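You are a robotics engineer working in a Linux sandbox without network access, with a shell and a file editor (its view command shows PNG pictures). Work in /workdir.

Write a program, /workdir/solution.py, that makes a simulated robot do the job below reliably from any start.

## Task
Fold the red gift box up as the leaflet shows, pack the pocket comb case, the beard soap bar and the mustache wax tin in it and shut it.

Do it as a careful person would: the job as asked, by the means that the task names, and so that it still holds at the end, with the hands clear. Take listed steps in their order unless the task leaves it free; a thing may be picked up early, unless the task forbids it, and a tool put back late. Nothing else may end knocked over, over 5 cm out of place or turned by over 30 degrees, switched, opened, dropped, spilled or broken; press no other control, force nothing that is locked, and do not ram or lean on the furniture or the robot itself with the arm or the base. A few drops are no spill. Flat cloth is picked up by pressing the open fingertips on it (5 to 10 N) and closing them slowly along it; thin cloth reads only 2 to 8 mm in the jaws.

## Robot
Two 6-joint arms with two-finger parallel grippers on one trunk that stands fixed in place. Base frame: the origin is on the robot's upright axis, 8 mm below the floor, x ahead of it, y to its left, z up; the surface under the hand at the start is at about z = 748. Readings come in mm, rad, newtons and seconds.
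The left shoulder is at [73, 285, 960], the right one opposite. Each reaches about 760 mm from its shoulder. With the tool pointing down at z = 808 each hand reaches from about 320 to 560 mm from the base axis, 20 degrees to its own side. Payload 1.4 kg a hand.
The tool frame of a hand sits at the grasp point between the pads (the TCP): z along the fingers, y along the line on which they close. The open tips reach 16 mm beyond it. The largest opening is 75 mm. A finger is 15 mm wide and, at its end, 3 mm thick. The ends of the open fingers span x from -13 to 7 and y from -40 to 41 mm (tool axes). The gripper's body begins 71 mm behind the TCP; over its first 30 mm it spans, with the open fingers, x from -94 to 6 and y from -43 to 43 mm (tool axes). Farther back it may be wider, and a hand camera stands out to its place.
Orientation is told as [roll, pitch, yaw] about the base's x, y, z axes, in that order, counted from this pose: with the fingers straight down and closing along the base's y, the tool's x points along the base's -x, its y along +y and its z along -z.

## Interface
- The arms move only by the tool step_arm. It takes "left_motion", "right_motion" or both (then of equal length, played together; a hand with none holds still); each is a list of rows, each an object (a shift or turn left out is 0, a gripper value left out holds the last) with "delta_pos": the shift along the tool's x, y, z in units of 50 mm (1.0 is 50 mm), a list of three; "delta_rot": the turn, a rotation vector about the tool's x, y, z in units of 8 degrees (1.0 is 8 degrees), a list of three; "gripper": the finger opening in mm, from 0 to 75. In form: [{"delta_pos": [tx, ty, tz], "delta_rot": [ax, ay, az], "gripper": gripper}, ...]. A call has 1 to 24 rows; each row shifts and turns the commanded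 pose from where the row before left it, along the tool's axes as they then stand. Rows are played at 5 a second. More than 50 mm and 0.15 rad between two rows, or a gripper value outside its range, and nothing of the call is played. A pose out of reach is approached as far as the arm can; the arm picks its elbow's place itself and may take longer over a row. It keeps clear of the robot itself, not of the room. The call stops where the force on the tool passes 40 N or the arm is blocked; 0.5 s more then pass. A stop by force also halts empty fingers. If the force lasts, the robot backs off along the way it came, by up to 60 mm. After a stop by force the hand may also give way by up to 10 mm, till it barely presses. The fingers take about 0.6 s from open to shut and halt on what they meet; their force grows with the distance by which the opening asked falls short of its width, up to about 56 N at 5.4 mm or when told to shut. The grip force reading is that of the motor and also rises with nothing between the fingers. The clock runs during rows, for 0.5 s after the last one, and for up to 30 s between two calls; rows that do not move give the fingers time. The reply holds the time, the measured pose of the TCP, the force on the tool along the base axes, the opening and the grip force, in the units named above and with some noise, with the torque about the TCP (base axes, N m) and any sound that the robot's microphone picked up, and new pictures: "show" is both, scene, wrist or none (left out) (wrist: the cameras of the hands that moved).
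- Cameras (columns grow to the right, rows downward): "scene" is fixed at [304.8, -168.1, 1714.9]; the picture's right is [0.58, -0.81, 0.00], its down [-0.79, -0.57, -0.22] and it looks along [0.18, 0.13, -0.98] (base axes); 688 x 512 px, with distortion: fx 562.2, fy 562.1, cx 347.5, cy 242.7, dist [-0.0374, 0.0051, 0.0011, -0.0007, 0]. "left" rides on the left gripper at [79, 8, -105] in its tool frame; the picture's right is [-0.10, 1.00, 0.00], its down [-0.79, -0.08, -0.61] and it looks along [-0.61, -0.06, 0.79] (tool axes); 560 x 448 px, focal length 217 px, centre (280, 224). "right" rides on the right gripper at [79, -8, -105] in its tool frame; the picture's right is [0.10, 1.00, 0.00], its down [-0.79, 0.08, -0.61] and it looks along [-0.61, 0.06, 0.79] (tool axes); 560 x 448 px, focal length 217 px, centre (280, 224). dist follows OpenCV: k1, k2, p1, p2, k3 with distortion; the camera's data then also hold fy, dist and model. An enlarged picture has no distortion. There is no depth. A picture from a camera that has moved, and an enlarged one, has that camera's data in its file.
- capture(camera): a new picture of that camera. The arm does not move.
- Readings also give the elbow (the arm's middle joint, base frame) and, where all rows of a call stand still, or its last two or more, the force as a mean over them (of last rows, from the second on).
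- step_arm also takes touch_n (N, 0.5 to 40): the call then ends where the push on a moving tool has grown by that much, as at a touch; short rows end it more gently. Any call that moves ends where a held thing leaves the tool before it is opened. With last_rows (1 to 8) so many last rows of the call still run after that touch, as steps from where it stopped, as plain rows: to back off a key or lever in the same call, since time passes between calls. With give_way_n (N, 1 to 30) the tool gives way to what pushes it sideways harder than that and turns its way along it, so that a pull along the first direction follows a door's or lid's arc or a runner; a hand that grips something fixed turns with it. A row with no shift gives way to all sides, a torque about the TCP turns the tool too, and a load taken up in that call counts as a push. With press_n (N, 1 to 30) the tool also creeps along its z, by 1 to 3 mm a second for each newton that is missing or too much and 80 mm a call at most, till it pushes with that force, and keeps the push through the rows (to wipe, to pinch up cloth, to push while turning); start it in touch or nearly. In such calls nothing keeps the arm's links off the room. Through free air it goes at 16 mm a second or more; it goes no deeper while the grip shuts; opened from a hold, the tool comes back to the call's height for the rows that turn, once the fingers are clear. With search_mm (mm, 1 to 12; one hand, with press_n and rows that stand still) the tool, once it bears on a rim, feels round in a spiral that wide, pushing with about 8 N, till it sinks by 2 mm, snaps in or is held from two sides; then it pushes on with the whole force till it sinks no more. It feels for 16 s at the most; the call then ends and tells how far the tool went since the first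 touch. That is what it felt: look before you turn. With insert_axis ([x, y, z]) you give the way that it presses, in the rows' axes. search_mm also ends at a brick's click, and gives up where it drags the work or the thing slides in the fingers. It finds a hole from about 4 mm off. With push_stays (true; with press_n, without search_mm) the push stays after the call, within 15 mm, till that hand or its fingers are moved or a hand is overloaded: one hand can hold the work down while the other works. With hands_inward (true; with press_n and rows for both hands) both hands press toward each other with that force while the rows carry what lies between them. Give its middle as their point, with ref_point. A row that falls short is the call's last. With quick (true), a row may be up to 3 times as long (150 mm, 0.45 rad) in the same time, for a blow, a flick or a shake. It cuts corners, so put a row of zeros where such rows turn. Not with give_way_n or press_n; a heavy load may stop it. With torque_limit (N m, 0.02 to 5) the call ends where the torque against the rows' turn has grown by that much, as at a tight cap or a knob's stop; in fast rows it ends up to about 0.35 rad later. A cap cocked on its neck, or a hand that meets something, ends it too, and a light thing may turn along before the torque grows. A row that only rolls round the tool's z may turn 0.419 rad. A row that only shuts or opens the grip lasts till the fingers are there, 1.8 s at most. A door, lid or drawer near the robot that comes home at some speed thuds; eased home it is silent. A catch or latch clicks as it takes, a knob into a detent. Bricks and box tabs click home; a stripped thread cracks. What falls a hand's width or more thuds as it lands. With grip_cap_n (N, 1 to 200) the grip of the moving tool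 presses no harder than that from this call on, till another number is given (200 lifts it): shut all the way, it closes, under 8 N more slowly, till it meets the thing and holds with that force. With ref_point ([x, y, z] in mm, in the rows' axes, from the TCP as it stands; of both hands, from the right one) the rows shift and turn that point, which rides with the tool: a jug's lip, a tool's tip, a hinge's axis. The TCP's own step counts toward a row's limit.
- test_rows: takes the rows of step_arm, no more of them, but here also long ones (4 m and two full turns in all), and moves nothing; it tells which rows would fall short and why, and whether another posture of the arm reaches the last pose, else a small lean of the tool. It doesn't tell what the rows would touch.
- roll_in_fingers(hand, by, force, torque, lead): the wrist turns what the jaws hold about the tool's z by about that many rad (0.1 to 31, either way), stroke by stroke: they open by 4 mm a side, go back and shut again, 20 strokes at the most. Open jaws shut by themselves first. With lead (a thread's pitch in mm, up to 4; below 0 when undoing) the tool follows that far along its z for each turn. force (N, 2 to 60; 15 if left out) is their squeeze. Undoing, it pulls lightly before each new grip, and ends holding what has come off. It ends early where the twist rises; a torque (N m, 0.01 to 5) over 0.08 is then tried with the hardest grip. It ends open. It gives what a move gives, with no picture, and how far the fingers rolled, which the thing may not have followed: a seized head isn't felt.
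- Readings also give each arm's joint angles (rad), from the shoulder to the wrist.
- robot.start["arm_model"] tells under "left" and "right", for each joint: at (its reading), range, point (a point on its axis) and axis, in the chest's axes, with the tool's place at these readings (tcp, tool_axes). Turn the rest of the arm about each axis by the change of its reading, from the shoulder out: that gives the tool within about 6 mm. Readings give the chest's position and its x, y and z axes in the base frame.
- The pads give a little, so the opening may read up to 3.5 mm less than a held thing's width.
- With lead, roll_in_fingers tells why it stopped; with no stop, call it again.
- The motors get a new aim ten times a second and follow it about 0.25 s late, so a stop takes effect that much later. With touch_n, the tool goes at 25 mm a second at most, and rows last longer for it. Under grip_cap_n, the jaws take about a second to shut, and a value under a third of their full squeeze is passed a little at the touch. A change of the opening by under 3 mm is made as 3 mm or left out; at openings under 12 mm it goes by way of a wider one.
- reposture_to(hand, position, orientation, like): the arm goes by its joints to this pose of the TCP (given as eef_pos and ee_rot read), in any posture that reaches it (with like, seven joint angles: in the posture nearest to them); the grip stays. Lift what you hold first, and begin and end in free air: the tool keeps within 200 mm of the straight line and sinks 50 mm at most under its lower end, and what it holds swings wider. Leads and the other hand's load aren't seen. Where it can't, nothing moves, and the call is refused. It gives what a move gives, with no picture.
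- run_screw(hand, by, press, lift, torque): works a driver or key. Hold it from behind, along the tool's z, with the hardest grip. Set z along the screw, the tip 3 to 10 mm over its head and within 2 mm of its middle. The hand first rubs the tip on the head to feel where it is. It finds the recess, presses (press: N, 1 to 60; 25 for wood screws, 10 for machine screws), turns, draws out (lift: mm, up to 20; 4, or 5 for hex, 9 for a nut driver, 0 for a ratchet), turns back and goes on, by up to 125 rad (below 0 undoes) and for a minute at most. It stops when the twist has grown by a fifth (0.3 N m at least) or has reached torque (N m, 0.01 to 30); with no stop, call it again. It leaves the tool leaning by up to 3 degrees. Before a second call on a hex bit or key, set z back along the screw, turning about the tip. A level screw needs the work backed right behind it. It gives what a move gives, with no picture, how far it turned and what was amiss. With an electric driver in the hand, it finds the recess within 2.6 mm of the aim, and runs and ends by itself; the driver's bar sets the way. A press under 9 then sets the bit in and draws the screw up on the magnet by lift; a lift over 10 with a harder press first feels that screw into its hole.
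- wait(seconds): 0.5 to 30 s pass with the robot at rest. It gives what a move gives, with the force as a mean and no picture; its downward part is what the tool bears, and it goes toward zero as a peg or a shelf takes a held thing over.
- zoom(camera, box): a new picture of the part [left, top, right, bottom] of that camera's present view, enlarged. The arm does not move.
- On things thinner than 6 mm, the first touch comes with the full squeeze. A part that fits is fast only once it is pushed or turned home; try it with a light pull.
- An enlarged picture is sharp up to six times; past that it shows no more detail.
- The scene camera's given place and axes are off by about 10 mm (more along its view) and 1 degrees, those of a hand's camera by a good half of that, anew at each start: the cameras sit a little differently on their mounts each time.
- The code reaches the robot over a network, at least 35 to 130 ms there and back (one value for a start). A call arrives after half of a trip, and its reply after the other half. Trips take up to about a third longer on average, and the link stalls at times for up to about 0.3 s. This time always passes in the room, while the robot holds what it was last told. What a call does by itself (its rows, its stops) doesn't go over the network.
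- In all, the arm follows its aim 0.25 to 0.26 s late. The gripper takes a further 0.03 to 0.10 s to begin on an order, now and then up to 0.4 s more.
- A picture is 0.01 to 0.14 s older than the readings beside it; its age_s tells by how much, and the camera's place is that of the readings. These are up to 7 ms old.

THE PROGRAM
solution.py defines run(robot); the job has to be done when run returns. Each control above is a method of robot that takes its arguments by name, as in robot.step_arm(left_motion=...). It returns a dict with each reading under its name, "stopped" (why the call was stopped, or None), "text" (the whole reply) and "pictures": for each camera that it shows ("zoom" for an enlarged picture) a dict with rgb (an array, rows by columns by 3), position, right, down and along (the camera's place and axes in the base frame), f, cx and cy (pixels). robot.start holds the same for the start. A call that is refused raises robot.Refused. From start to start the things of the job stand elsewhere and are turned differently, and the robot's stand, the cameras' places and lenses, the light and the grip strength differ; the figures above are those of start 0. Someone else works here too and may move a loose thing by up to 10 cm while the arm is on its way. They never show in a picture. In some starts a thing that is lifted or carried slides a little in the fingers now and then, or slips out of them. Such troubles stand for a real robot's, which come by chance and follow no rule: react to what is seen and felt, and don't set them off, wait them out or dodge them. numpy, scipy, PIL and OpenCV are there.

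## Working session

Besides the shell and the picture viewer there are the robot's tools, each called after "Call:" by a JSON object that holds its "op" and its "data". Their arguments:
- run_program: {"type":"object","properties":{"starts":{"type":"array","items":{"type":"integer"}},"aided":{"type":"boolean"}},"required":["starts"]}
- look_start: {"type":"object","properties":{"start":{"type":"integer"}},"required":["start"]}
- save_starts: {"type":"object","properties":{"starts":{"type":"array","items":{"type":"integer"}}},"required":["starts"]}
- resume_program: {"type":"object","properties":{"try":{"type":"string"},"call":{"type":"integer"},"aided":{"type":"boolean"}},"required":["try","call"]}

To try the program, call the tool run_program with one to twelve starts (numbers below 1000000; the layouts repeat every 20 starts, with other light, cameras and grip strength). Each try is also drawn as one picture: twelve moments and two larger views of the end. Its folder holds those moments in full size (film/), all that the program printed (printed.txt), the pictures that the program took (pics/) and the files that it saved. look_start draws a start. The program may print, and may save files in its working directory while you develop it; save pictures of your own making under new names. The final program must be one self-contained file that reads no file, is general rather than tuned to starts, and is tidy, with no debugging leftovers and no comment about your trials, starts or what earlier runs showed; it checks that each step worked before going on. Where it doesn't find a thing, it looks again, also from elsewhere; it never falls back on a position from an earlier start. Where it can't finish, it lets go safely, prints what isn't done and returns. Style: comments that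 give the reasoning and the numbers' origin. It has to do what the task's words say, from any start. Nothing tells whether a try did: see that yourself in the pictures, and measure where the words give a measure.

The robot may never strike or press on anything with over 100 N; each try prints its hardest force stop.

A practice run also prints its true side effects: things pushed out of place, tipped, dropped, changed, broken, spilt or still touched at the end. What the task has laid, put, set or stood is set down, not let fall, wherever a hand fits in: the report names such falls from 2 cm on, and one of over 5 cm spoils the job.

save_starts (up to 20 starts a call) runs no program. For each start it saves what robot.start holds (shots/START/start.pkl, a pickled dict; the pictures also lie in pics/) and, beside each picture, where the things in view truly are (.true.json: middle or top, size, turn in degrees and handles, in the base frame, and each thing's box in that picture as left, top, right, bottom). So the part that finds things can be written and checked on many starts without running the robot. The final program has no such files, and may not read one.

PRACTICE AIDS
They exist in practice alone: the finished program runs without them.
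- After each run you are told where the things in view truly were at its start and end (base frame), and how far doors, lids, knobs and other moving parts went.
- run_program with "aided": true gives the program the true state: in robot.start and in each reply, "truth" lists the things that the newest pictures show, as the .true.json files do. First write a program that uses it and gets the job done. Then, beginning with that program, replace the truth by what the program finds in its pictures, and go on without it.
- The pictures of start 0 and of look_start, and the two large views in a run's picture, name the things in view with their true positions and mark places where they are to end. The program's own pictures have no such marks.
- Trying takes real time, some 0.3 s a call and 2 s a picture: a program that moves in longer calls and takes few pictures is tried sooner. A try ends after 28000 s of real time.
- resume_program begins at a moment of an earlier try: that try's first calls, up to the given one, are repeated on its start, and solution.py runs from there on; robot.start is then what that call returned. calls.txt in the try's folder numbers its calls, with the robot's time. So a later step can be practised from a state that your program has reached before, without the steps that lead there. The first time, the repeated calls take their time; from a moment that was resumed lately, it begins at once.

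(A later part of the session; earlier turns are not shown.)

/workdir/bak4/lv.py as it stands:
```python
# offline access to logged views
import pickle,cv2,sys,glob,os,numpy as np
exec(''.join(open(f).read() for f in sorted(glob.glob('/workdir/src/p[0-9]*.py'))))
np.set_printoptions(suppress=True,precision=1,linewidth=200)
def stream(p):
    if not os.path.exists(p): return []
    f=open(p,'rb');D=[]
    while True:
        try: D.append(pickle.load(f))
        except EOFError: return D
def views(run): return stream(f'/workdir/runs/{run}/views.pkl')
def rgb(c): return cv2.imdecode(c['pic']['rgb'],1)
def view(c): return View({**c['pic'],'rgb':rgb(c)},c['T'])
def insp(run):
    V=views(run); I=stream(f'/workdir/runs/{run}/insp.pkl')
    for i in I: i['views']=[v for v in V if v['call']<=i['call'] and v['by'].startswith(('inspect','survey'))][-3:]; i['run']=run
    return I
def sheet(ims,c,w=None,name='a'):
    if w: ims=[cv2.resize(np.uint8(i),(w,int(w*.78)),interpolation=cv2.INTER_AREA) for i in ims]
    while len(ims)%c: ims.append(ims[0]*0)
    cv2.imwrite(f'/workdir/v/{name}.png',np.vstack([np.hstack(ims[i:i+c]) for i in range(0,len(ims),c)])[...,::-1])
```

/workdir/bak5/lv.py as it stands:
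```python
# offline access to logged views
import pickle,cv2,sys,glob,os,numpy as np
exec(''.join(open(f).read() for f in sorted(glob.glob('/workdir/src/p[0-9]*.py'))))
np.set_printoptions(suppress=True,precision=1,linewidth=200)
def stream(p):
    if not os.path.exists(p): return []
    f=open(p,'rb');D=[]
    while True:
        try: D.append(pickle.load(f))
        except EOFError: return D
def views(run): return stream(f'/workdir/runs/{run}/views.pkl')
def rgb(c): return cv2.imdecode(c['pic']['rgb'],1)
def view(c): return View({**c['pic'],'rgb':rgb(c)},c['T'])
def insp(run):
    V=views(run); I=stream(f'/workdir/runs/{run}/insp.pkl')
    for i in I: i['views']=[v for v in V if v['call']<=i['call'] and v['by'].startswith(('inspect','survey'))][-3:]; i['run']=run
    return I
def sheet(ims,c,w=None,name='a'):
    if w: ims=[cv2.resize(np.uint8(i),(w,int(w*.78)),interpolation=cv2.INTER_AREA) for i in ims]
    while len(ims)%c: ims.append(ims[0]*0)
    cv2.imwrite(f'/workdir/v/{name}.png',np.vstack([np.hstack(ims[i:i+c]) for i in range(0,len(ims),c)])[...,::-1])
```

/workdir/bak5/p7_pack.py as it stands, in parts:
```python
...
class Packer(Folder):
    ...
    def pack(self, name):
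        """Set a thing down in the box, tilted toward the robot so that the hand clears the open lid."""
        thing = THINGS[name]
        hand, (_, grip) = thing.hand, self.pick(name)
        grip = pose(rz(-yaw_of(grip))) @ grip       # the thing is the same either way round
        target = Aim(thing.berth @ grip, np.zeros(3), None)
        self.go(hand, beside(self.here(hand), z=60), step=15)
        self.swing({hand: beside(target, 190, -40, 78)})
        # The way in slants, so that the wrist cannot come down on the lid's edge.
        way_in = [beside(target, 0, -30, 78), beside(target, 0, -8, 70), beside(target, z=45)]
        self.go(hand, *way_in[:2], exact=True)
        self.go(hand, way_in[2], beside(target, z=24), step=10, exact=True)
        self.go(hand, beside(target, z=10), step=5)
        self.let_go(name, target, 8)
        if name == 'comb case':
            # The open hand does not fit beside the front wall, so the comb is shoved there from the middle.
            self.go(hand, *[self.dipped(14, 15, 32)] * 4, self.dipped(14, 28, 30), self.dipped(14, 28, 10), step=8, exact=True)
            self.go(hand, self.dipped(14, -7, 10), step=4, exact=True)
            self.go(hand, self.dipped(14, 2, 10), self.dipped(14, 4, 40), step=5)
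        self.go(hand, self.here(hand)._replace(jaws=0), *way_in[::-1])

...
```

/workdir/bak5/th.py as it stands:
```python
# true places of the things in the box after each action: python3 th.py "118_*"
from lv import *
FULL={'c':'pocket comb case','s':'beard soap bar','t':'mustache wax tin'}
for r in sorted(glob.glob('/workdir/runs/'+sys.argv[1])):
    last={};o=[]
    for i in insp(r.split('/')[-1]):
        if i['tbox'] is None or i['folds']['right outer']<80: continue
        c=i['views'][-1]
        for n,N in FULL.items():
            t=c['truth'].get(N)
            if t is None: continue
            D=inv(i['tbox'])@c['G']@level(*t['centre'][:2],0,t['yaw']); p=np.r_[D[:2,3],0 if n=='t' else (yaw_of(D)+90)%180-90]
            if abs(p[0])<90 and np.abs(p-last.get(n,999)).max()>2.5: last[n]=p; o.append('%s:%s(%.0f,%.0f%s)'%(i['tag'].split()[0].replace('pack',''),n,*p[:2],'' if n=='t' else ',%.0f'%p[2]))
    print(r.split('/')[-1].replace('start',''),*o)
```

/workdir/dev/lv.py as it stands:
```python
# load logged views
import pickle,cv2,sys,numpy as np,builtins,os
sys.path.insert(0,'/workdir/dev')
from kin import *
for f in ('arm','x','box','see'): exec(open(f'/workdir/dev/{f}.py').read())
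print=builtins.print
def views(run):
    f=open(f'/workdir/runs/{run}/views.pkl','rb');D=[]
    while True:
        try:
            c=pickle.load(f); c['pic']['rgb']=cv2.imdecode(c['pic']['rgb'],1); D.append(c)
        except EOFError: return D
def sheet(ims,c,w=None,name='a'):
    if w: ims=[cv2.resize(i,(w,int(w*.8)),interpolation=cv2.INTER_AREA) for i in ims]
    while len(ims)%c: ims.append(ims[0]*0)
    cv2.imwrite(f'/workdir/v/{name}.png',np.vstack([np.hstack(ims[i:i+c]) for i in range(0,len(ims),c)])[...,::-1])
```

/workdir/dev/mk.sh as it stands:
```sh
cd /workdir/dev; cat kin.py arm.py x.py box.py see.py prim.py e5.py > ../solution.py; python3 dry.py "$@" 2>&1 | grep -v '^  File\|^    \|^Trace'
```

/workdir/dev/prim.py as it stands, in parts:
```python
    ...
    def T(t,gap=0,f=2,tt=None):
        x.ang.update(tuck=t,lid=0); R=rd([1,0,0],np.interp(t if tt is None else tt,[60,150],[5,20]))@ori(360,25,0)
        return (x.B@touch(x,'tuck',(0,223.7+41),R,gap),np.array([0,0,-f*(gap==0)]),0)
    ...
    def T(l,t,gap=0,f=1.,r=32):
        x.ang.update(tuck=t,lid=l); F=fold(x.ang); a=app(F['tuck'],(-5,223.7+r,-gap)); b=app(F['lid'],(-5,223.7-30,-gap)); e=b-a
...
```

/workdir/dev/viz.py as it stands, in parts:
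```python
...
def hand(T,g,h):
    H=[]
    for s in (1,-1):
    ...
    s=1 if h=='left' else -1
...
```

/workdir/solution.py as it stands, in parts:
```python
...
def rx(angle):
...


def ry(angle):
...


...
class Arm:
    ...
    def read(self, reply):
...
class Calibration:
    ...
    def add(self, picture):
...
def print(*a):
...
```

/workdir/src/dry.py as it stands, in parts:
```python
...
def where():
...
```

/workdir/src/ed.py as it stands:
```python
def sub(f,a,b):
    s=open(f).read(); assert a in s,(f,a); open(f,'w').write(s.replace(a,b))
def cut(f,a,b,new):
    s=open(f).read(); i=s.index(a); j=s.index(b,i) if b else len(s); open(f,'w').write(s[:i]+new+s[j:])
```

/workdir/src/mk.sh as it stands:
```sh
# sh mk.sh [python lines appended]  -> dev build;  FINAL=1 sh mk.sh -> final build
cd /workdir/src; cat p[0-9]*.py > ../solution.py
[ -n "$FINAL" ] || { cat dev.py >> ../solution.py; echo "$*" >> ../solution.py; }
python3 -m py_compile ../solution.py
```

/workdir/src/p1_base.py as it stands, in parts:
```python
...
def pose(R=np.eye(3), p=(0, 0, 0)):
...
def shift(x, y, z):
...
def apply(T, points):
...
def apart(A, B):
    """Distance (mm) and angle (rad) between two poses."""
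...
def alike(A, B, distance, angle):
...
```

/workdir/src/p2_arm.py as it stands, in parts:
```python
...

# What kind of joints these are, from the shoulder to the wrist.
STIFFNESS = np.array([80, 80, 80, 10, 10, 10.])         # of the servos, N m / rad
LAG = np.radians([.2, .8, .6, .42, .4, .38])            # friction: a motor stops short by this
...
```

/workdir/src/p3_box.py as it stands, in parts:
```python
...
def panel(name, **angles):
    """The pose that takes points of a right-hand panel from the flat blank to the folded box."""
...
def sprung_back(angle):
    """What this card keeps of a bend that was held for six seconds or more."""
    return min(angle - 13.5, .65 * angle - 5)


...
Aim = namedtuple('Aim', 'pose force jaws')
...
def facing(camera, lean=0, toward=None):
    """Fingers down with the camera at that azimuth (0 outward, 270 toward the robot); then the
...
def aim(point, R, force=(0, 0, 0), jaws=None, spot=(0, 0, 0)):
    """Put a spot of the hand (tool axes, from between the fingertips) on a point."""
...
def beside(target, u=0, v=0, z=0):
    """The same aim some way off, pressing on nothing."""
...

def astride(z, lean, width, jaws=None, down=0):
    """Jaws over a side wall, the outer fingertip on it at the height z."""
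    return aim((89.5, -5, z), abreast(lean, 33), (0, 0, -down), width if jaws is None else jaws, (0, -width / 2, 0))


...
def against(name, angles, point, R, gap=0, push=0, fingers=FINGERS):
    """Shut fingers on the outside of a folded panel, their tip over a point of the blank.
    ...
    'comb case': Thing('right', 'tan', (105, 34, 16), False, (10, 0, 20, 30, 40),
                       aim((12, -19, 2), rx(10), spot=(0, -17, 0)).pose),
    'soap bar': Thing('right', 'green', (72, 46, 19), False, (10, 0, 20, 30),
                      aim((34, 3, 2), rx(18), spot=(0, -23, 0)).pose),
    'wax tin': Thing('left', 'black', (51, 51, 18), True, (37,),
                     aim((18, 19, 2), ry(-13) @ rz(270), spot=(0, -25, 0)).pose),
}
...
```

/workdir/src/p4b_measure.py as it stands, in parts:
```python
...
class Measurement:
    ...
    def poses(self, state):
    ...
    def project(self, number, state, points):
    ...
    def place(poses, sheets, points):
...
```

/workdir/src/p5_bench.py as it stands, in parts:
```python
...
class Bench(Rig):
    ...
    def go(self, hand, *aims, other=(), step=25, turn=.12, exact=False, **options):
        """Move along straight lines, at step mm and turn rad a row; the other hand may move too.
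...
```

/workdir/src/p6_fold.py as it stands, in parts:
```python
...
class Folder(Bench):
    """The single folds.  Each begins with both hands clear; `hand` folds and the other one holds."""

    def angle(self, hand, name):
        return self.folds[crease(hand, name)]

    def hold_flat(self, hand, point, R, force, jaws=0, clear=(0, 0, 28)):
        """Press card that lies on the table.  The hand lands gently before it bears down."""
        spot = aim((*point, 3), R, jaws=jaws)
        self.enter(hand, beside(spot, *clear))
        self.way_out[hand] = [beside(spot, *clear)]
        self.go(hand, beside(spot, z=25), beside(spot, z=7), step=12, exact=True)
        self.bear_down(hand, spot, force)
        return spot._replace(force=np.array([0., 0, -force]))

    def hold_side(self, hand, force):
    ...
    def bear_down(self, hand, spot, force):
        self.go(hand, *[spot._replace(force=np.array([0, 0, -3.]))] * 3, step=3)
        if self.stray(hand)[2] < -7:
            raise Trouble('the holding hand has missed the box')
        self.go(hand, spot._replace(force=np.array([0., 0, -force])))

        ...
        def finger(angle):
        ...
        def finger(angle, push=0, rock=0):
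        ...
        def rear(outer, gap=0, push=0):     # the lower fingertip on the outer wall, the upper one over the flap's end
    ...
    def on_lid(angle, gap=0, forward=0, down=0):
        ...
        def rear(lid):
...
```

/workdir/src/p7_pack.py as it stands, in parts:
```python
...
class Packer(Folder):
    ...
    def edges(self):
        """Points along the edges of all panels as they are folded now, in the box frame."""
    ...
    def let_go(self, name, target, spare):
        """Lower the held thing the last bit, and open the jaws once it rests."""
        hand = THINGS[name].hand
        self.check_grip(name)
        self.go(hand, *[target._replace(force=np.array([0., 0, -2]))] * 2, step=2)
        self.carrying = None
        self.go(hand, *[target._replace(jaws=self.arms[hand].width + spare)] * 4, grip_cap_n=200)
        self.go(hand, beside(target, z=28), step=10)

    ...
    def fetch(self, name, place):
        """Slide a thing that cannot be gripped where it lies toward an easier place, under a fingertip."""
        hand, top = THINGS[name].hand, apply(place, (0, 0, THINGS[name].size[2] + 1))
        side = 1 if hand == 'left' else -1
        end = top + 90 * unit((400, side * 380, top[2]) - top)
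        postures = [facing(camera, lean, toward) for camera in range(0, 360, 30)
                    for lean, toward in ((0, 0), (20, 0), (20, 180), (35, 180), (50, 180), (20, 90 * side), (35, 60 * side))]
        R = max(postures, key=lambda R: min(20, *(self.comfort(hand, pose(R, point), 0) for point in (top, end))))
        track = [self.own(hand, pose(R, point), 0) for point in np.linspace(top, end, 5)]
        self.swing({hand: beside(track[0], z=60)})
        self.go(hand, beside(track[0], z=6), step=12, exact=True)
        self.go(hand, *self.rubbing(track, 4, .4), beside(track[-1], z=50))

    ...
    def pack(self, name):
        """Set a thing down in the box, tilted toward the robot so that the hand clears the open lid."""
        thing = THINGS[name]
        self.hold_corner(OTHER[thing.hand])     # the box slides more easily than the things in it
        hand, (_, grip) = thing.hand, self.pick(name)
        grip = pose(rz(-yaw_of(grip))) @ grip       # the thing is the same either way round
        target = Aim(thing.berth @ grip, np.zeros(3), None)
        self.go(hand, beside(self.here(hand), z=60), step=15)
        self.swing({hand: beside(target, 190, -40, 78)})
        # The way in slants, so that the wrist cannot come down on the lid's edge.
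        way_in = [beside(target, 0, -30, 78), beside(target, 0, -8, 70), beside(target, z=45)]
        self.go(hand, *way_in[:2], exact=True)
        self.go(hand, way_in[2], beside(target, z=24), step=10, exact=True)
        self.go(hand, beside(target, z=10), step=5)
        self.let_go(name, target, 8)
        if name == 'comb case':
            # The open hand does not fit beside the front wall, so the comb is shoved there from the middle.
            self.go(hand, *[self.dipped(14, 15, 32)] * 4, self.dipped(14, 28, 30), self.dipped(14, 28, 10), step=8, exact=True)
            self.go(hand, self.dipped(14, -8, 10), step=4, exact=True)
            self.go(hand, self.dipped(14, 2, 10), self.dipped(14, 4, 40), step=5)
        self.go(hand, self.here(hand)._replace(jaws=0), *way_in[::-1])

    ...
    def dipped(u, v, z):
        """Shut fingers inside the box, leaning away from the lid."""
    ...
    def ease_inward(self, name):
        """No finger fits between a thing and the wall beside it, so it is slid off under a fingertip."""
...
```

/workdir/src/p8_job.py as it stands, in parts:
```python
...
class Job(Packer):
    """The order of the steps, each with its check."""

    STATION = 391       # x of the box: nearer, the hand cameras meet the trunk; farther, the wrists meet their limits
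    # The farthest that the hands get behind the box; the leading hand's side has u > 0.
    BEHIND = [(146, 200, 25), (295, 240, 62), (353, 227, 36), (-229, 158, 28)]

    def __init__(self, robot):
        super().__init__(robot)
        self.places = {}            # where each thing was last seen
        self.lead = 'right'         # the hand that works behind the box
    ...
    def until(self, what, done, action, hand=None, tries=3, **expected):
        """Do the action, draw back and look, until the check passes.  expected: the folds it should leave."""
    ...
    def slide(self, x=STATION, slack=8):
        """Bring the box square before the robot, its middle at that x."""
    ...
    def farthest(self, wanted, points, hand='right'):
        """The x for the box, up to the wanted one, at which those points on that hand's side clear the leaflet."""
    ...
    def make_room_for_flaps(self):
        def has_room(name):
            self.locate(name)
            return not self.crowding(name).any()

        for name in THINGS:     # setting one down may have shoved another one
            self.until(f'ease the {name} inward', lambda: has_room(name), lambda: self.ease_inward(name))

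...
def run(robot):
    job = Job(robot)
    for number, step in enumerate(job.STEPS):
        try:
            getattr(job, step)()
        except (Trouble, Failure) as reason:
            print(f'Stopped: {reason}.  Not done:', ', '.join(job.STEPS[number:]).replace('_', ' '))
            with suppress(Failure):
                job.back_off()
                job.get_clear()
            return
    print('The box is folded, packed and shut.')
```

Call:
{"op": "resume_program", "data": {"try": "124_start41", "call": 711, "aided": true}}

```text
start 41: the program ran to its end; ended at 1495 s after 193 calls; force stops 0; side effects: none; picture: runs/126_start41/film.png
truly, at the start (base frame, mm): red gift box middle [290.0, -95.0, 735.0], turned -98.0 degrees; pocket comb case middle [489.0, -337.0, 742.0], turned -169.0 degrees; red gift box inside top [294.0, -96.0, 736.0], turned -98.0 degrees; beard soap bar middle [489.0, -420.0, 744.0], turned 154.0 degrees; mustache wax tin middle [392.0, 210.0, 743.0], turned 49.0 degrees; red gift box left outer wall middle [307.0, 21.0, 735.0], turned to -0.0 degrees (shut 90.0, open 0.0); red gift box left front ear middle [223.0, 26.0, 735.0], turned to -0.0 degrees (shut 90.0, open 0.0); red gift box left wall top middle [311.0, 52.0, 735.0], turned to 0.0 degrees (shut 90.0, open 0.0); red gift box left inner wall middle [315.0, 83.0, 735.0], turned to 0.0 degrees (shut 90.0, open 0.0); red gift box right back ear middle [357.0, -216.0, 735.0], turned to 0.0 degrees (shut 90.0, open 0.0); red gift box front wall middle [206.0, -84.0, 735.0], turned to 0.0 degrees (shut 90.0, open 0.0); red gift box left back ear middle [388.0, 2.0, 735.0], turned to 0.0 degrees (shut 90.0, open 0.0); red gift box right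 lid wing middle [445.0, -220.0, 735.0], turned to 0.0 degrees (shut 90.0, open 0.0); red gift box right inner wall middle [265.0, -273.0, 735.0], turned to 0.0 degrees (shut 90.0, open 0.0); red gift box right wall top middle [269.0, -243.0, 735.0], turned to 0.0 degrees (shut 90.0, open 0.0); red gift box back wall middle [374.0, -107.0, 735.0], turned to -0.0 degrees (shut 90.0, open 0.0)
truly, at the end (base frame, mm): red gift box middle [398.0, 0.0, 735.0], turned -91.0 degrees; pocket comb case middle [372.0, -13.0, 744.0], turned -91.0 degrees; red gift box inside top [402.0, 0.0, 736.0], turned -91.0 degrees; beard soap bar middle [416.0, -33.0, 746.0], turned -90.0 degrees; mustache wax tin middle [415.0, 43.0, 745.0], turned 136.0 degrees; red gift box left lid wing middle [457.0, 100.0, 850.0], turned to -0.1 degrees (shut 90.0, open 0.0); red gift box right lid wing middle [452.0, -103.0, 850.0], turned to 0.5 degrees (shut 90.0, open 0.0); red gift box left wall top middle [400.0, 86.0, 793.0], turned to 95.4 degrees (shut 90.0, open 0.0); red gift box right wall top middle [396.0, -86.0, 793.0], turned to 95.5 degrees (shut 90.0, open 0.0); red gift box left front ear middle [368.0, 87.0, 763.0], turned to 89.6 degrees (shut 90.0, open 0.0); red gift box right front ear middle [365.0, -86.0, 763.0], turned to 89.5 degrees (shut 90.0, open 0.0); red gift box left outer wall middle [400.0, 88.0, 765.0], turned to 89.6 degrees (shut 90.0, open 0.0); red gift box right outer wall middle [396.0, -89.0, 765.0], turned to 89.6 degrees (shut 90.0, open 0.0); red gift box left inner wall middle [400.0, 83.0, 764.0], turned to 84.4 degrees (shut 90.0, open 0.0); red gift box right inner wall middle [396.0, -83.0, 764.0], turned to 83.8 degrees (shut 90.0, open 0.0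); red gift box tuck flap middle [455.0, -1.0, 929.0], turned to -0.0 degrees (shut 90.0, open 0.0)
truly, parts that move: red gift box left outer wall turns from 90 (shut) to 0 (open) degrees: -0 at the start, -0 to 90.4 on the way, 89.6 at the end; red gift box left front ear turns from 90 (shut) to 0 (open) degrees: -0 at the start, -0 to 90 on the way, 89.6 at the end; red gift box left wall top turns from 90 (shut) to 0 (open) degrees: 0 at the start, 0 to 96 on the way, 95.4 at the end; red gift box left inner wall turns from 90 (shut) to 0 (open) degrees: 0 at the start, 0 to 91.6 on the way, 84.4 at the end; red gift box right back ear turns from 90 (shut) to 0 (open) degrees: 0 at the start, 0 to 89.5 on the way, 89.5 at the end; red gift box front wall turns from 90 (shut) to 0 (open) degrees: 0 at the start, 0 to 89.5 on the way, 89.5 at the end; red gift box left back ear turns from 90 (shut) to 0 (open) degrees: 0 at the start, 0 to 90 on the way, 89.8 at the end; red gift box right lid wing turns from 90 (shut) to 0 (open) degrees: 0 at the start, 0 to 0.5 on the way, 0.5 at the end
```

```bash
cd /workdir/runs/126_start41; cat o.txt; grep -E ' (pack:1[23]|let_go)' trace.txt | cut -c1-170; cd /workdir/src; python3 th.py "126*"
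```

```text
766 pack c
  in comb [ 13 -29 176]
816 pack s
  in soap [  31   17 -179]
865 pack w
  in wax  [-42  14  90]
-- pack_things 868
  in comb [ 12 -30 176]
894 ease_inward c
  in comb [  13  -25 -179]
  in soap [  33   16 -178]
  in wax  [-42  15  90]
-- make_room_for_flaps 903
real 257 s
747 pack:12 R[11.9 -2.7 33.7] g33 F[-2  1  0]  comb[-2  0 -4] t10
748 pack:13 R[12.6 -3.2 20. ] g33 F[0 0 1]  comb[-2 -1 -4] t10
749 let_go:4 R[16.1 -6.8  8.7] g33 F[1 1 1]  comb[-2  0 -4] t9
750 let_go:6 R[13.9 -4.5  9.2] g41 F[-1  0  1] 
751 let_go:7 R[12.  -3.2 35.2] g41 F[ 0 -1 -2] 
805 pack:12 R[35.  21.9 36.6] g46 F[ 0 -1 -2]  soap[-8  0 -6] t18
806 pack:13 R[34.1 21.2 24. ] g46 F[0 0 0]  soap[-6  0 -5] t18
807 let_go:4 R[38.2 17.2 12.3] g46 F[0 0 3]  soap[-7  0 -5] t17
808 let_go:6 R[37.1 20.8 13.8] g54 F[1 0 2] 
809 let_go:7 R[34.4 23.1 41.1] g54 F[ 0  0 -1] 
854 pack:12 L[38.1 23.3 41.8] g50 F[-1  1  0]  wax [ 0  0 -5] t12
855 pack:13 L[39.3 18.7 22.9] g50 F[ 1 -1  1]  wax [ 0  1 -4] t13
856 let_go:4 L[40.5 16.9 13.1] g50 F[ 0 -1  4]  Ri=86 Rt=95 wax [-1  1 -4] t13
857 let_go:6 L[41.  18.8 13.7] g58 F[0 0 0]  Ri=84 Rt=96
858 let_go:7 L[40.2 20.2 38.6] g58 F[ 0  1 -1] 
126_41 :c(13,-29,-4) :s(32,20,2) :t(-43,15) ease_inward:c(14,-26,0)
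```

```bash
cd /workdir/src; cat > e.py <<'E'
from ed import *
sub('p3_box.py','aim((34, 3, 2), rx(18)','aim((34, 5, 2), rx(18)')
sub('p3_box.py','aim((18, 19, 2), ry(-13)','aim((18, 21, 2), ry(-13)')
sub('p3_box.py','aim((12, -19, 2), rx(10)','aim((14, -19, 2), rx(10)')
sub('p7_pack.py','self.dipped(14, -8, 10)','self.dipped(14, -7, 10)')
sub('p8_job.py','lambda: self.ease_inward(name))','lambda: self.ease_inward(name), tries=5)')
E
python3 e.py; grep -n 'dipped(14' p7_pack.py; FINAL=1 sh mk.sh; python3 -m pyflakes ../solution.py 2>&1 | head; python3 - <<'E'
import ast,re,collections
s=open('/workdir/solution.py').read(); t=ast.parse(s)
names=set()
for n in ast.walk(t):
    if isinstance(n,(ast.FunctionDef,ast.ClassDef)): names.add(n.name)
    if isinstance(n,ast.Name) and isinstance(n.ctx,ast.Store): names.add(n.id)
    if isinstance(n,ast.Attribute) and isinstance(n.ctx,ast.Store): names.add(n.attr)
    if isinstance(n,ast.alias): names.add(n.asname or n.name)
c=collections.Counter(re.findall(r'\w+',s))
print([n for n in names if c[n]<2])
for f in ast.walk(t):
    if isinstance(f,ast.FunctionDef):
        st={n.id for n in ast.walk(f) if isinstance(n,ast.Name) and isinstance(n.ctx,ast.Store)}|{a.arg for a in f.args.args}
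        ld={n.id for n in ast.walk(f) if isinstance(n,ast.Name) and isinstance(n.ctx,ast.Load)}
        u=st-ld-{'_','self'}
        if u: print(f.name,u)
print(max(map(len,s.split('\n'))),sum(len(l)>120 for l in s.split('\n')))
E
```

```text
219:            self.go(hand, *[self.dipped(14, 15, 32)] * 4, self.dipped(14, 28, 30), self.dipped(14, 28, 10), step=8, exact=True)
220:            self.go(hand, self.dipped(14, -7, 10), step=4, exact=True)
221:            self.go(hand, self.dipped(14, 2, 10), self.dipped(14, 4, 40), step=5)
python3.13: No module named pyflakes
['run']
127 18
```

```bash
cd /workdir/src; awk 'length>120{print FILENAME":"FNR": "$0}' p[0-9]*.py
```

```text
p2_arm.py:245:                 way = np.where(arm.way * np.sign(short) > .5, arm.way + .7 * short / arm.lead[:, 2], .8 * np.sign(short))
p4b_measure.py:94:             for outline in np.split(np.int32(np.clip(self.project(number, state, corners), -2000, 2000) * 4), ends[:-1]):
p4b_measure.py:134:             return np.concatenate([((self.project(number, trial, self.place(poses, sheets, local)) - seen) * normals).sum(1)
p4b_measure.py:159:             state = max([state] + [state + axis * (angle - state @ axis) for angle in range(-15, 116, 5)], key=self.score)
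p5_bench.py:171:         centring = shift(*np.mean([a.chain.points[0] - apply(a.base, a.chain.points[0]) for a in self.arms.values()], 0))
p6_fold.py:252:         self.go(hand, finger(75, 14, 42), finger(60, 10, 32), finger(50, 8, 28, gap=8), finger(45, 8, 28, gap=25), step=10)
p6_fold.py:302:             self.go(hand, astride(34, 20, 74), *map(rear, (88, 70, 46)), beside(rear(46, 35), z=35), step=10, grip_cap_n=200)
p6_fold.py:354:         self.go(hand, *[finger(top + part * (rest - top), 2 * part) for part in (.25, .5, .75, 1)], finger(rest, 15), step=8)
p6_fold.py:364:             return Aim(panel('tuck', back=90, lid=lid, tuck=angle - lid) @ pose(R, (0, 223.7 + up, 1)), np.zeros(3), jaws)
p6_fold.py:368:             return against('tuck', dict(back=90, tuck=angle), (0, 264.7), R, gap)._replace(force=np.array([0., 0, -down]))
p6_fold.py:389:         return against('lid', dict(back=90, lid=angle), (-5, 202), R, gap)._replace(force=np.array([0., -forward, -down]))
p6_fold.py:433:         for v, z, angle, push in (-61, 85, 51, 0), (-50, 85, 51, 1), (-41, 86, 52, 2), (-43, 78, 61, 1.5), (-45, 69, 69, 1.5):
p6_fold.py:442:         self.go(hand, *[self.on_lid(a, down=force) for a, force in ((75, 1), (80, 2), (85, 3), (90, 3), (90, 6))], step=3)
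p7_pack.py:165:                     for lean, toward in ((0, 0), (20, 0), (20, 180), (35, 180), (50, 180), (20, 90 * side), (35, 60 * side))]
p7_pack.py:186:         options.sort(key=lambda T: norm(T[:2, 3] - (420, side * 340)) + .5 * apart(T, place)[0] + 10 * apart(T, place)[1])
p7_pack.py:219:             self.go(hand, *[self.dipped(14, 15, 32)] * 4, self.dipped(14, 28, 30), self.dipped(14, 28, 10), step=8, exact=True)
p8_job.py:72:         self.until('slide the box into place', lambda: alike(self.box, goal, 15, .06) and abs(self.box[0, 3] - x) < slack,
p8_job.py:113:         self.slide(self.farthest(self.STATION + 12, self.edges()), slack=7)     # the front ear lies nearest to the trunk
```

```bash
cd /workdir/src; cat > e.py <<'E'
from ed import *
sub('p2_arm.py','''                way = np.where(arm.way * np.sign(short) > .5, arm.way + .7 * short / arm.lead[:, 2], .8 * np.sign(short))
''','''                onward = arm.way * np.sign(short) > .5
                way = np.where(onward, arm.way + .7 * short / arm.lead[:, 2], .8 * np.sign(short))
''')
sub('p2_arm.py','''# What kind of joints these are, from the shoulder to the wrist.
''','''# What kind of joints these are, from the shoulder to the wrist: identified by comparing the commands,
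# the readings and the hand cameras' true poses.  What differs from one set-up to the next is calibrated.
''')
sub('p4b_measure.py','''            for outline in np.split(np.int32(np.clip(self.project(number, state, corners), -2000, 2000) * 4), ends[:-1]):
''','''            outlines = np.int32(np.clip(self.project(number, state, corners), -2000, 2000) * 4)
            for outline in np.split(outlines, ends[:-1]):
''')
sub('p4b_measure.py','''            return np.concatenate([((self.project(number, trial, self.place(poses, sheets, local)) - seen) * normals).sum(1)
                                   for number, sheets, local, seen, normals in matches] + [(trial - state) / 6])
''','''            gaps = [((self.project(number, trial, self.place(poses, sheets, local)) - seen) * normals).sum(1)
                    for number, sheets, local, seen, normals in matches]
            return np.concatenate(gaps + [(trial - state) / 6])
''')
sub('p4b_measure.py','''            state = max([state] + [state + axis * (angle - state @ axis) for angle in range(-15, 116, 5)], key=self.score)
''','''            others = [state + axis * (angle - state @ axis) for angle in range(-15, 116, 5)]
            state = max(state, *others, key=self.score)
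''')
sub('p5_bench.py','''        centring = shift(*np.mean([a.chain.points[0] - apply(a.base, a.chain.points[0]) for a in self.arms.values()], 0))
''','''        gaps = [arm.chain.points[0] - apply(arm.base, arm.chain.points[0]) for arm in self.arms.values()]
        centring = shift(*np.mean(gaps, 0))
''')
f='p6_fold.py'
sub(f,'finger(50, 8, 28, gap=8), finger(45, 8, 28, gap=25), step=10)','finger(50, 8, 28, gap=8),\n                finger(45, 8, 28, gap=25), step=10)')
sub(f,'beside(rear(46, 35), z=35), step=10, grip_cap_n=200)','beside(rear(46, 35), z=35),\n                    step=10, grip_cap_n=200)')
sub(f,'for part in (.25, .5, .75, 1)], finger(rest, 15), step=8)','for part in (.25, .5, .75, 1)],\n                finger(rest, 15), step=8)')
sub(f,'''            return Aim(panel('tuck', back=90, lid=lid, tuck=angle - lid) @ pose(R, (0, 223.7 + up, 1)), np.zeros(3), jaws)
''','''            flap = panel('tuck', back=90, lid=lid, tuck=angle - lid)
            return Aim(flap @ pose(R, (0, 223.7 + up, 1)), np.zeros(3), jaws)
''')
sub('p3_box.py','''def astride(''','''def pressing(target, down, forward=0):
    """The same aim, pressing down and toward the robot."""
    return target._replace(force=np.array([0., -forward, -down]))


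def astride(''')
sub(f,"return against('tuck', dict(back=90, tuck=angle), (0, 264.7), R, gap)._replace(force=np.array([0., 0, -down]))","return pressing(against('tuck', dict(back=90, tuck=angle), (0, 264.7), R, gap), down)")
sub(f,"return against('lid', dict(back=90, lid=angle), (-5, 202), R, gap)._replace(force=np.array([0., -forward, -down]))","return pressing(against('lid', dict(back=90, lid=angle), (-5, 202), R, gap), down, forward)")
sub(f,"spot._replace(force=np.array([0., 0, -force]))","pressing(spot, force)")
sub(f,"spot._replace(force=np.array([0, 0, -3.]))","pressing(spot, 3)")
sub('p7_pack.py',"target._replace(force=np.array([0., 0, -2]))","pressing(target, 2)")
sub(f,'''        for v, z, angle, push in (-61, 85, 51, 0), (-50, 85, 51, 1), (-41, 86, 52, 2), (-43, 78, 61, 1.5), (-45, 69, 69, 1.5):
''','''        path = (-61, 85, 51, 0), (-50, 85, 51, 1), (-41, 86, 52, 2), (-43, 78, 61, 1.5), (-45, 69, 69, 1.5)
        for v, z, angle, push in path:
''')
sub(f,'''        self.go(hand, *[self.on_lid(a, down=force) for a, force in ((75, 1), (80, 2), (85, 3), (90, 3), (90, 6))], step=3)
''','''        path = (75, 1), (80, 2), (85, 3), (90, 3), (90, 6)      # the flaps rub on the walls, harder toward the end
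        self.go(hand, *[self.on_lid(angle, down=force) for angle, force in path], step=3)
''')
sub(f,'''    """The single folds.  Each begins with both hands clear; `hand` folds and the other one holds."""
''','''    """The single folds.  Each begins with both hands clear; `hand` folds and the other one holds.

    Points of touch are taken from the die cut, about 10 mm inside a free edge for the longest lever.
    The hand's leans keep its 100 mm wide body and its camera off the table, the card and the other hand.
    The angle `top` to which a crease is bent follows from sprung_back(), the waits from the card's creep.
    """
''')
f='p7_pack.py'
sub(f,'''        postures = [facing(camera, lean, toward) for camera in range(0, 360, 30)
                    for lean, toward in ((0, 0), (20, 0), (20, 180), (35, 180), (50, 180), (20, 90 * side), (35, 60 * side))]
''','''        leans = (0, 0), (20, 0), (20, 180), (35, 180), (50, 180), (20, 90 * side), (35, 60 * side)
        postures = [facing(camera, *lean) for camera in range(0, 360, 30) for lean in leans]
''')
sub(f,'''        options.sort(key=lambda T: norm(T[:2, 3] - (420, side * 340)) + .5 * apart(T, place)[0] + 10 * apart(T, place)[1])
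''','''        options.sort(key=lambda T: norm(T[:2, 3] - (420, side * 340)) + np.dot(apart(T, place), (.5, 10)))
''')
sub(f,'''self.dipped(14, 28, 10), step=8, exact=True)''','''self.dipped(14, 28, 10),
                    step=8, exact=True)''')
f='p8_job.py'
sub(f,'''        self.until('slide the box into place', lambda: alike(self.box, goal, 15, .06) and abs(self.box[0, 3] - x) < slack,
''','''        self.until('slide the box into place',
                   lambda: alike(self.box, goal, 15, .06) and abs(self.box[0, 3] - x) < slack,
''')
sub(f,'''        self.slide(self.farthest(self.STATION + 12, self.edges()), slack=7)     # the front ear lies nearest to the trunk
''','''        # The front ear lies nearest to the trunk, so the box goes a little farther out for it.
        self.slide(self.farthest(self.STATION + 12, self.edges()), slack=7)
''')
sub(f,'''    """The order of the steps, each with its check."""
''','''    """The order of the steps, each with its check.  A finished fold has to be within 5 degrees of square;
    a flap that is only lifted has to stand high enough for the next step's finger to get at it."""
''')
sub(f,'''        except (Trouble, Failure) as reason:
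''','''        except (Trouble, Failure, ValueError, cv2.error) as reason:     # the last two: a picture too poor to fit
''')
sub('p3_box.py','''    """What this card keeps of a bend that was held for six seconds or more."""''','''    """What this card keeps of a bend that was held for six seconds or more: it takes 146 degrees to keep 90."""''')
E
python3 e.py; FINAL=1 sh mk.sh; awk 'length>120{print FILENAME":"FNR": "$0}' p[0-9]*.py; grep -n '_replace(force' p[0-9]*.py; cat dry.py | head -30
```

```text
p3_box.py:102:    return target._replace(force=np.array([0., -forward, -down]))
p6_fold.py:71:            return holder._replace(force=holder.force - (.7 * push, 0, 0))
p7_pack.py:60:        aims = [track[0]._replace(force=down)] * 2
p7_pack.py:64:        return aims + [aims[-1]] * 2 + [track[-1]._replace(force=down), track[-1]]
# offline check of each fold: reach, trunk, arm gap, card hits in transit, room needed ahead
import sys,os; sys.path.insert(0,'/workdir/dev'); import viz,fast,glob,numpy as np
exec(''.join(open(f).read() for f in sorted(glob.glob('/workdir/src/p[0-9]*.py'))))
def where():
    f=sys._getframe(2); o=[]
    while f.f_code.co_name not in('one','<module>'):
        if f.f_code.co_name not in('go','<lambda>'): o.append('%s:%d'%(f.f_code.co_name,f.f_lineno-f.f_code.co_firstlineno))
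        f=f.f_back
    return '<'.join(o[:3])
class R: start=viz.ST
class D(Job):
    def parts(s,h):
        a=s.arms[h]; return viz.hand(a.tip(),a.width,h)+viz.links(h,a.q+a.flex(a.q))
    def play(s,paths,**o):
        w=where(); n=max(map(len,paths.values())); ang={k.replace('_',' '):v for k,v in s.folds.items()}; transit=any(t in w for t in('enter','swing','withdraw','hold_'))
        def rec(k,v,*i):
            if v<s.m.get(k,(999,))[0]: s.m[k]=(round(v),w,*i)
        for k in range(n):
            for h,p in paths.items():
                a=s.arms[h]
                if p: a.goal=p[min(k,len(p)-1)]; a.q=a.goal.q; a.width=a.goal.jaws if not s.grab else s.grab
                m=np.degrees(np.abs(a.q[:,None]-a.chain.limits).min(1)); rec('joint',m.min(),m.argmin()+1)
            if k%3==2 or k==n-1:
                pp={h:s.parts(h) for h in HANDS}; rec('gap',*viz.mind(pp['left'],pp['right']))
                for h in paths:
                    a=s.arms[h]; P=np.vstack(pp[h][:-2]); rec('body',np.hypot(np.maximum(P[:,0]-130,0),np.maximum(P[:,2]-830,0)).min()-42,h[0])
                    rec('low',min(Q[:,2].min() for Q in pp[h][2:4]+pp[h][6:])-740); Q=apply(inv(s.box),P); Q=Q[Q[:,2]<265]; i=(Q[:,1]-.55*Q[:,2]).argmax(); rec('ahead',-(Q[i,1]-.55*Q[i,2]),np.int32(Q[i]))
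                    L=Q[Q[:,2]<30]
                    if len(L): rec('wide',-np.abs(L[:,0]).max())
                    if transit and a.goal.force[2]>-1 and n>1 and (k>2 or 'leave' not in w): rec('card',*fast.full(h,inv(s.box)@a.tip(),int(a.goal.jaws),ang,B=s.box,P=pp[h])[2],h[0],k,n)
```

```bash
cd /workdir; rm -rf bak6; cp -r src bak6; cp solution.py bak6/; grep -c . solution.py; grep -nE 'open\(|pickle|truth|imread|start [0-9]' solution.py
```

```text
1778
```

Call:
{"op": "run_program", "data": {"starts": [100,102,103,105,106,107,108,109,111,112,115,118]}}

```text
start 100: the program ran to its end; ended at 2829 s after 1471 calls; force stops 0; side effects: none; picture: runs/127_start100/film.png
truly, at the start (base frame, mm): red gift box middle [396.0, -114.0, 745.0], turned -63.0 degrees; pocket comb case middle [626.0, -272.0, 752.0], turned -112.0 degrees; red gift box inside top [400.0, -112.0, 746.0], turned -63.0 degrees; beard soap bar middle [349.0, -385.0, 754.0], turned 56.0 degrees; mustache wax tin middle [573.0, 156.0, 753.0], turned 122.0 degrees; red gift box left wall top middle [330.0, 19.0, 745.0], turned to 0.0 degrees (shut 90.0, open 0.0); red gift box left inner wall middle [316.0, 47.0, 745.0], turned to 0.0 degrees (shut 90.0, open 0.0); red gift box left front ear middle [272.0, -52.0, 745.0], turned to -0.0 degrees (shut 90.0, open 0.0); red gift box left outer wall middle [344.0, -9.0, 745.0], turned to -0.0 degrees (shut 90.0, open 0.0); red gift box right front ear middle [371.0, -250.0, 745.0], turned to -0.0 degrees (shut 90.0, open 0.0); red gift box left back ear middle [421.0, 22.0, 745.0], turned to 0.0 degrees (shut 90.0, open 0.0); red gift box right wall top middle [462.0, -247.0, 745.0], turned to 0.0 degrees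 (shut 90.0, open 0.0); red gift box right outer wall middle [448.0, -219.0, 745.0], turned to -0.0 degrees (shut 90.0, open 0.0); red gift box front wall middle [320.0, -152.0, 745.0], turned to 0.0 degrees (shut 90.0, open 0.0); red gift box right inner wall middle [476.0, -275.0, 745.0], turned to 0.0 degrees (shut 90.0, open 0.0); red gift box back wall middle [472.0, -76.0, 745.0], turned to -0.0 degrees (shut 90.0, open 0.0)
truly, at the end (base frame, mm): red gift box middle [430.0, -13.0, 745.0], turned -103.0 degrees; pocket comb case middle [403.0, -24.0, 754.0], turned -99.0 degrees; red gift box inside top [434.0, -14.0, 746.0], turned -103.0 degrees; mustache wax tin middle [455.0, 27.0, 755.0], turned -151.0 degrees; red gift box right lid wing middle [409.0, -90.0, 819.0], turned to 91.1 degrees (shut 90.0, open 0.0); red gift box right wall top middle [411.0, -97.0, 803.0], turned to 95.7 degrees (shut 90.0, open 0.0); red gift box right outer wall middle [411.0, -99.0, 775.0], turned to 89.6 degrees (shut 90.0, open 0.0); red gift box left lid wing middle [444.0, 66.0, 819.0], turned to 89.0 degrees (shut 90.0, open 0.0); red gift box right inner wall middle [412.0, -94.0, 774.0], turned to 83.8 degrees (shut 90.0, open 0.0); red gift box left front ear middle [418.0, 78.0, 773.0], turned to 89.5 degrees (shut 90.0, open 0.0); red gift box left wall top middle [449.0, 71.0, 803.0], turned to 95.9 degrees (shut 90.0, open 0.0); red gift box right back ear middle [441.0, -104.0, 772.0], turned to 89.5 degrees (shut 90.0, open 0.0); red gift box left outer wall middle [449.0, 74.0, 775.0], turned to 89.6 degrees (shut 90.0, open 0.0); red gift box left inner wall middle [448.0, 69.0, 774.0], turned to 84.0 degrees (shut 90.0, open 0.0); red gift box tuck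 flap middle [375.0, -1.0, 854.0], turned to 68.5 degrees (shut 90.0, open 0.0); red gift box left back ear middle [479.0, 65.0, 772.0], turned to 89.7 degrees (shut 90.0, open 0.0)
truly, parts that move: red gift box left wall top turns from 90 (shut) to 0 (open) degrees: 0 at the start, -0.3 to 103.1 on the way, 95.9 at the end; red gift box left inner wall turns from 90 (shut) to 0 (open) degrees: 0 at the start, 0 to 106 on the way, 84 at the end; red gift box left front ear turns from 90 (shut) to 0 (open) degrees: -0 at the start, -27.5 to 157.2 on the way, 89.5 at the end; red gift box left outer wall turns from 90 (shut) to 0 (open) degrees: -0 at the start, -0.1 to 90.5 on the way, 89.6 at the end; red gift box right front ear turns from 90 (shut) to 0 (open) degrees: -0 at the start, -27.6 to 158.5 on the way, 89.5 at the end; red gift box left back ear turns from 90 (shut) to 0 (open) degrees: 0 at the start, -27.9 to 160.3 on the way, 89.7 at the end; red gift box right wall top turns from 90 (shut) to 0 (open) degrees: 0 at the start, -0.6 to 103.3 on the way, 95.7 at the end; red gift box right outer wall turns from 90 (shut) to 0 (open) degrees: -0 at the start, -4 to 90.5 on the way, 89.6 at the end
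pack the comb case: the right hand cannot reach [358.  10. 823.]
pack the wax tin: stopped in row 11 (left hand): the held thing left the tool; the commanded pose is now the measured one
Stopped: could not fold the lid.  Not done: shut lid

start 102: the program ran to its end; ended at 1840 s after 1048 calls; force stops 0; side effects: none; picture: runs/127_start102/film.png
truly, at the start (base frame, mm): red gift box middle [294.0, -11.0, 744.0], turned -96.0 degrees; pocket comb case middle [451.0, -274.0, 751.0], turned 103.0 degrees; red gift box inside top [298.0, -12.0, 745.0], turned -96.0 degrees; beard soap bar middle [376.0, -442.0, 753.0], turned -41.0 degrees; mustache wax tin middle [416.0, 338.0, 752.0], turned 178.0 degrees; red gift box left front ear middle [223.0, 107.0, 744.0], turned to -0.0 degrees (shut 90.0, open 0.0); red gift box left outer wall middle [306.0, 106.0, 744.0], turned to -0.0 degrees (shut 90.0, open 0.0); red gift box front wall middle [210.0, -2.0, 744.0], turned to 0.0 degrees (shut 90.0, open 0.0); red gift box left wall top middle [310.0, 137.0, 744.0], turned to 0.0 degrees (shut 90.0, open 0.0); red gift box left inner wall middle [313.0, 167.0, 744.0], turned to 0.0 degrees (shut 90.0, open 0.0); red gift box left back ear middle [389.0, 90.0, 744.0], turned to 0.0 degrees (shut 90.0, open 0.0); red gift box back wall middle [379.0, -20.0, 744.0], turned to -0.0 degrees (shut 90.0, open 0.0); red gift box right inner wall middle [276.0, -190.0, 744.0], turned to 0.0 degrees (shut 90.0, open 0.0); red gift box right front ear middle [200.0, -113.0, 744.0], turned to -0.0 degrees (shut 90.0, open 0.0); red gift box right outer wall middle [282.0, -128.0, 744.0], turned to -0.0 degrees (shut 90.0, open 0.0); red gift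 box right wall top middle [279.0, -159.0, 744.0], turned to 0.0 degrees (shut 90.0, open 0.0)
truly, at the end (base frame, mm): red gift box middle [393.0, -2.0, 744.0], turned -93.0 degrees; red gift box inside top [397.0, -2.0, 745.0], turned -93.0 degrees; mustache wax tin middle [411.0, 39.0, 754.0], turned -124.0 degrees; red gift box left wall top middle [398.0, 84.0, 802.0], turned to 96.3 degrees (shut 90.0, open 0.0); red gift box right wall top middle [389.0, -88.0, 802.0], turned to 95.7 degrees (shut 90.0, open 0.0); red gift box left outer wall middle [398.0, 87.0, 773.0], turned to 89.6 degrees (shut 90.0, open 0.0); red gift box right outer wall middle [389.0, -90.0, 773.0], turned to 89.6 degrees (shut 90.0, open 0.0); red gift box left lid wing middle [397.0, 78.0, 779.0], turned to 91.6 degrees (shut 90.0, open 0.0); red gift box left inner wall middle [398.0, 82.0, 773.0], turned to 83.7 degrees (shut 90.0, open 0.0); red gift box right lid wing middle [388.0, -81.0, 778.0], turned to 92.6 degrees (shut 90.0, open 0.0); red gift box right back ear middle [419.0, -89.0, 771.0], turned to 89.5 degrees (shut 90.0, open 0.0); red gift box left back ear middle [429.0, 82.0, 771.0], turned to 90.0 degrees (shut 90.0, open 0.0); red gift box lid middle [393.0, -2.0, 800.0], turned to 91.0 degrees (shut 90.0, open 0.0); red gift box front wall middle [337.0, 1.0, 773.0], turned to 89.2 degrees (shut 90.0, open 0.0); red gift box tuck flap middle [339.0, 1.0, 772.0], turned to 88.6 degrees (shut 90.0, open 0.0); red gift box back wall middle [449.0, -5.0, 773.0], turned to 91.2 degrees (shut 90.0, open 0.0)
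truly, parts that move: red gift box left front ear turns from 90 (shut) to 0 (open) degrees: -0 at the start, -27.5 to 156.6 on the way, 89.6 at the end; red gift box left outer wall turns from 90 (shut) to 0 (open) degrees: -0 at the start, -0.3 to 90.5 on the way, 89.6 at the end; red gift box front wall turns from 90 (shut) to 0 (open) degrees: 0 at the start, 0 to 152.7 on the way, 89.2 at the end; red gift box left wall top turns from 90 (shut) to 0 (open) degrees: 0 at the start, -0.6 to 103 on the way, 96.3 at the end; red gift box left inner wall turns from 90 (shut) to 0 (open) degrees: 0 at the start, -0.5 to 105 on the way, 83.7 at the end; red gift box left back ear turns from 90 (shut) to 0 (open) degrees: 0 at the start, -30 to 160.4 on the way, 90 at the end; red gift box back wall turns from 90 (shut) to 0 (open) degrees: -0 at the start, -0 to 153.3 on the way, 91.2 at the end; red gift box right inner wall turns from 90 (shut) to 0 (open) degrees: 0 at the start, -0.5 to 106.3 on the way, 84.2 at the end
The box is folded, packed and shut.

start 103: the program ran to its end; ended at 1964 s after 1165 calls; force stops 0; side effects: none; picture: runs/127_start103/film.png
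truly, at the start (base frame, mm): red gift box middle [444.0, 45.0, 746.0], turned 85.0 degrees; pocket comb case middle [342.0, -272.0, 753.0], turned 20.0 degrees; red gift box inside top [440.0, 46.0, 747.0], turned 85.0 degrees; beard soap bar middle [235.0, -166.0, 754.0], turned -73.0 degrees; mustache wax tin middle [283.0, 230.0, 754.0], turned 34.0 degrees; red gift box left back ear middle [351.0, -57.0, 746.0], turned to 0.0 degrees (shut 90.0, open 0.0); red gift box left lid wing middle [265.0, -40.0, 746.0], turned to 0.0 degrees (shut 90.0, open 0.0); red gift box left inner wall middle [428.0, -134.0, 746.0], turned to 0.0 degrees (shut 90.0, open 0.0); red gift box left wall top middle [430.0, -103.0, 746.0], turned to 0.0 degrees (shut 90.0, open 0.0); red gift box lid middle [276.0, 61.0, 746.0], turned to -0.0 degrees (shut 90.0, open 0.0); red gift box left outer wall middle [433.0, -72.0, 746.0], turned to -0.0 degrees (shut 90.0, open 0.0); red gift box tuck flap middle [195.0, 68.0, 746.0], turned to -0.0 degrees (shut 90.0, open 0.0); red gift box right lid wing middle [283.0, 162.0, 746.0], turned to 0.0 degrees (shut 90.0, open 0.0); red gift box back wall middle [359.0, 53.0, 746.0], turned to -0.0 degrees (shut 90.0, open 0.0); red gift box right back ear middle [371.0, 163.0, 746.0], turned to 0.0 degrees (shut 90.0, open 0.0); red gift box left front ear middle [517.0, -72.0, 746.0], turned to -0.0 degrees (shut 90.0, open 0.0)
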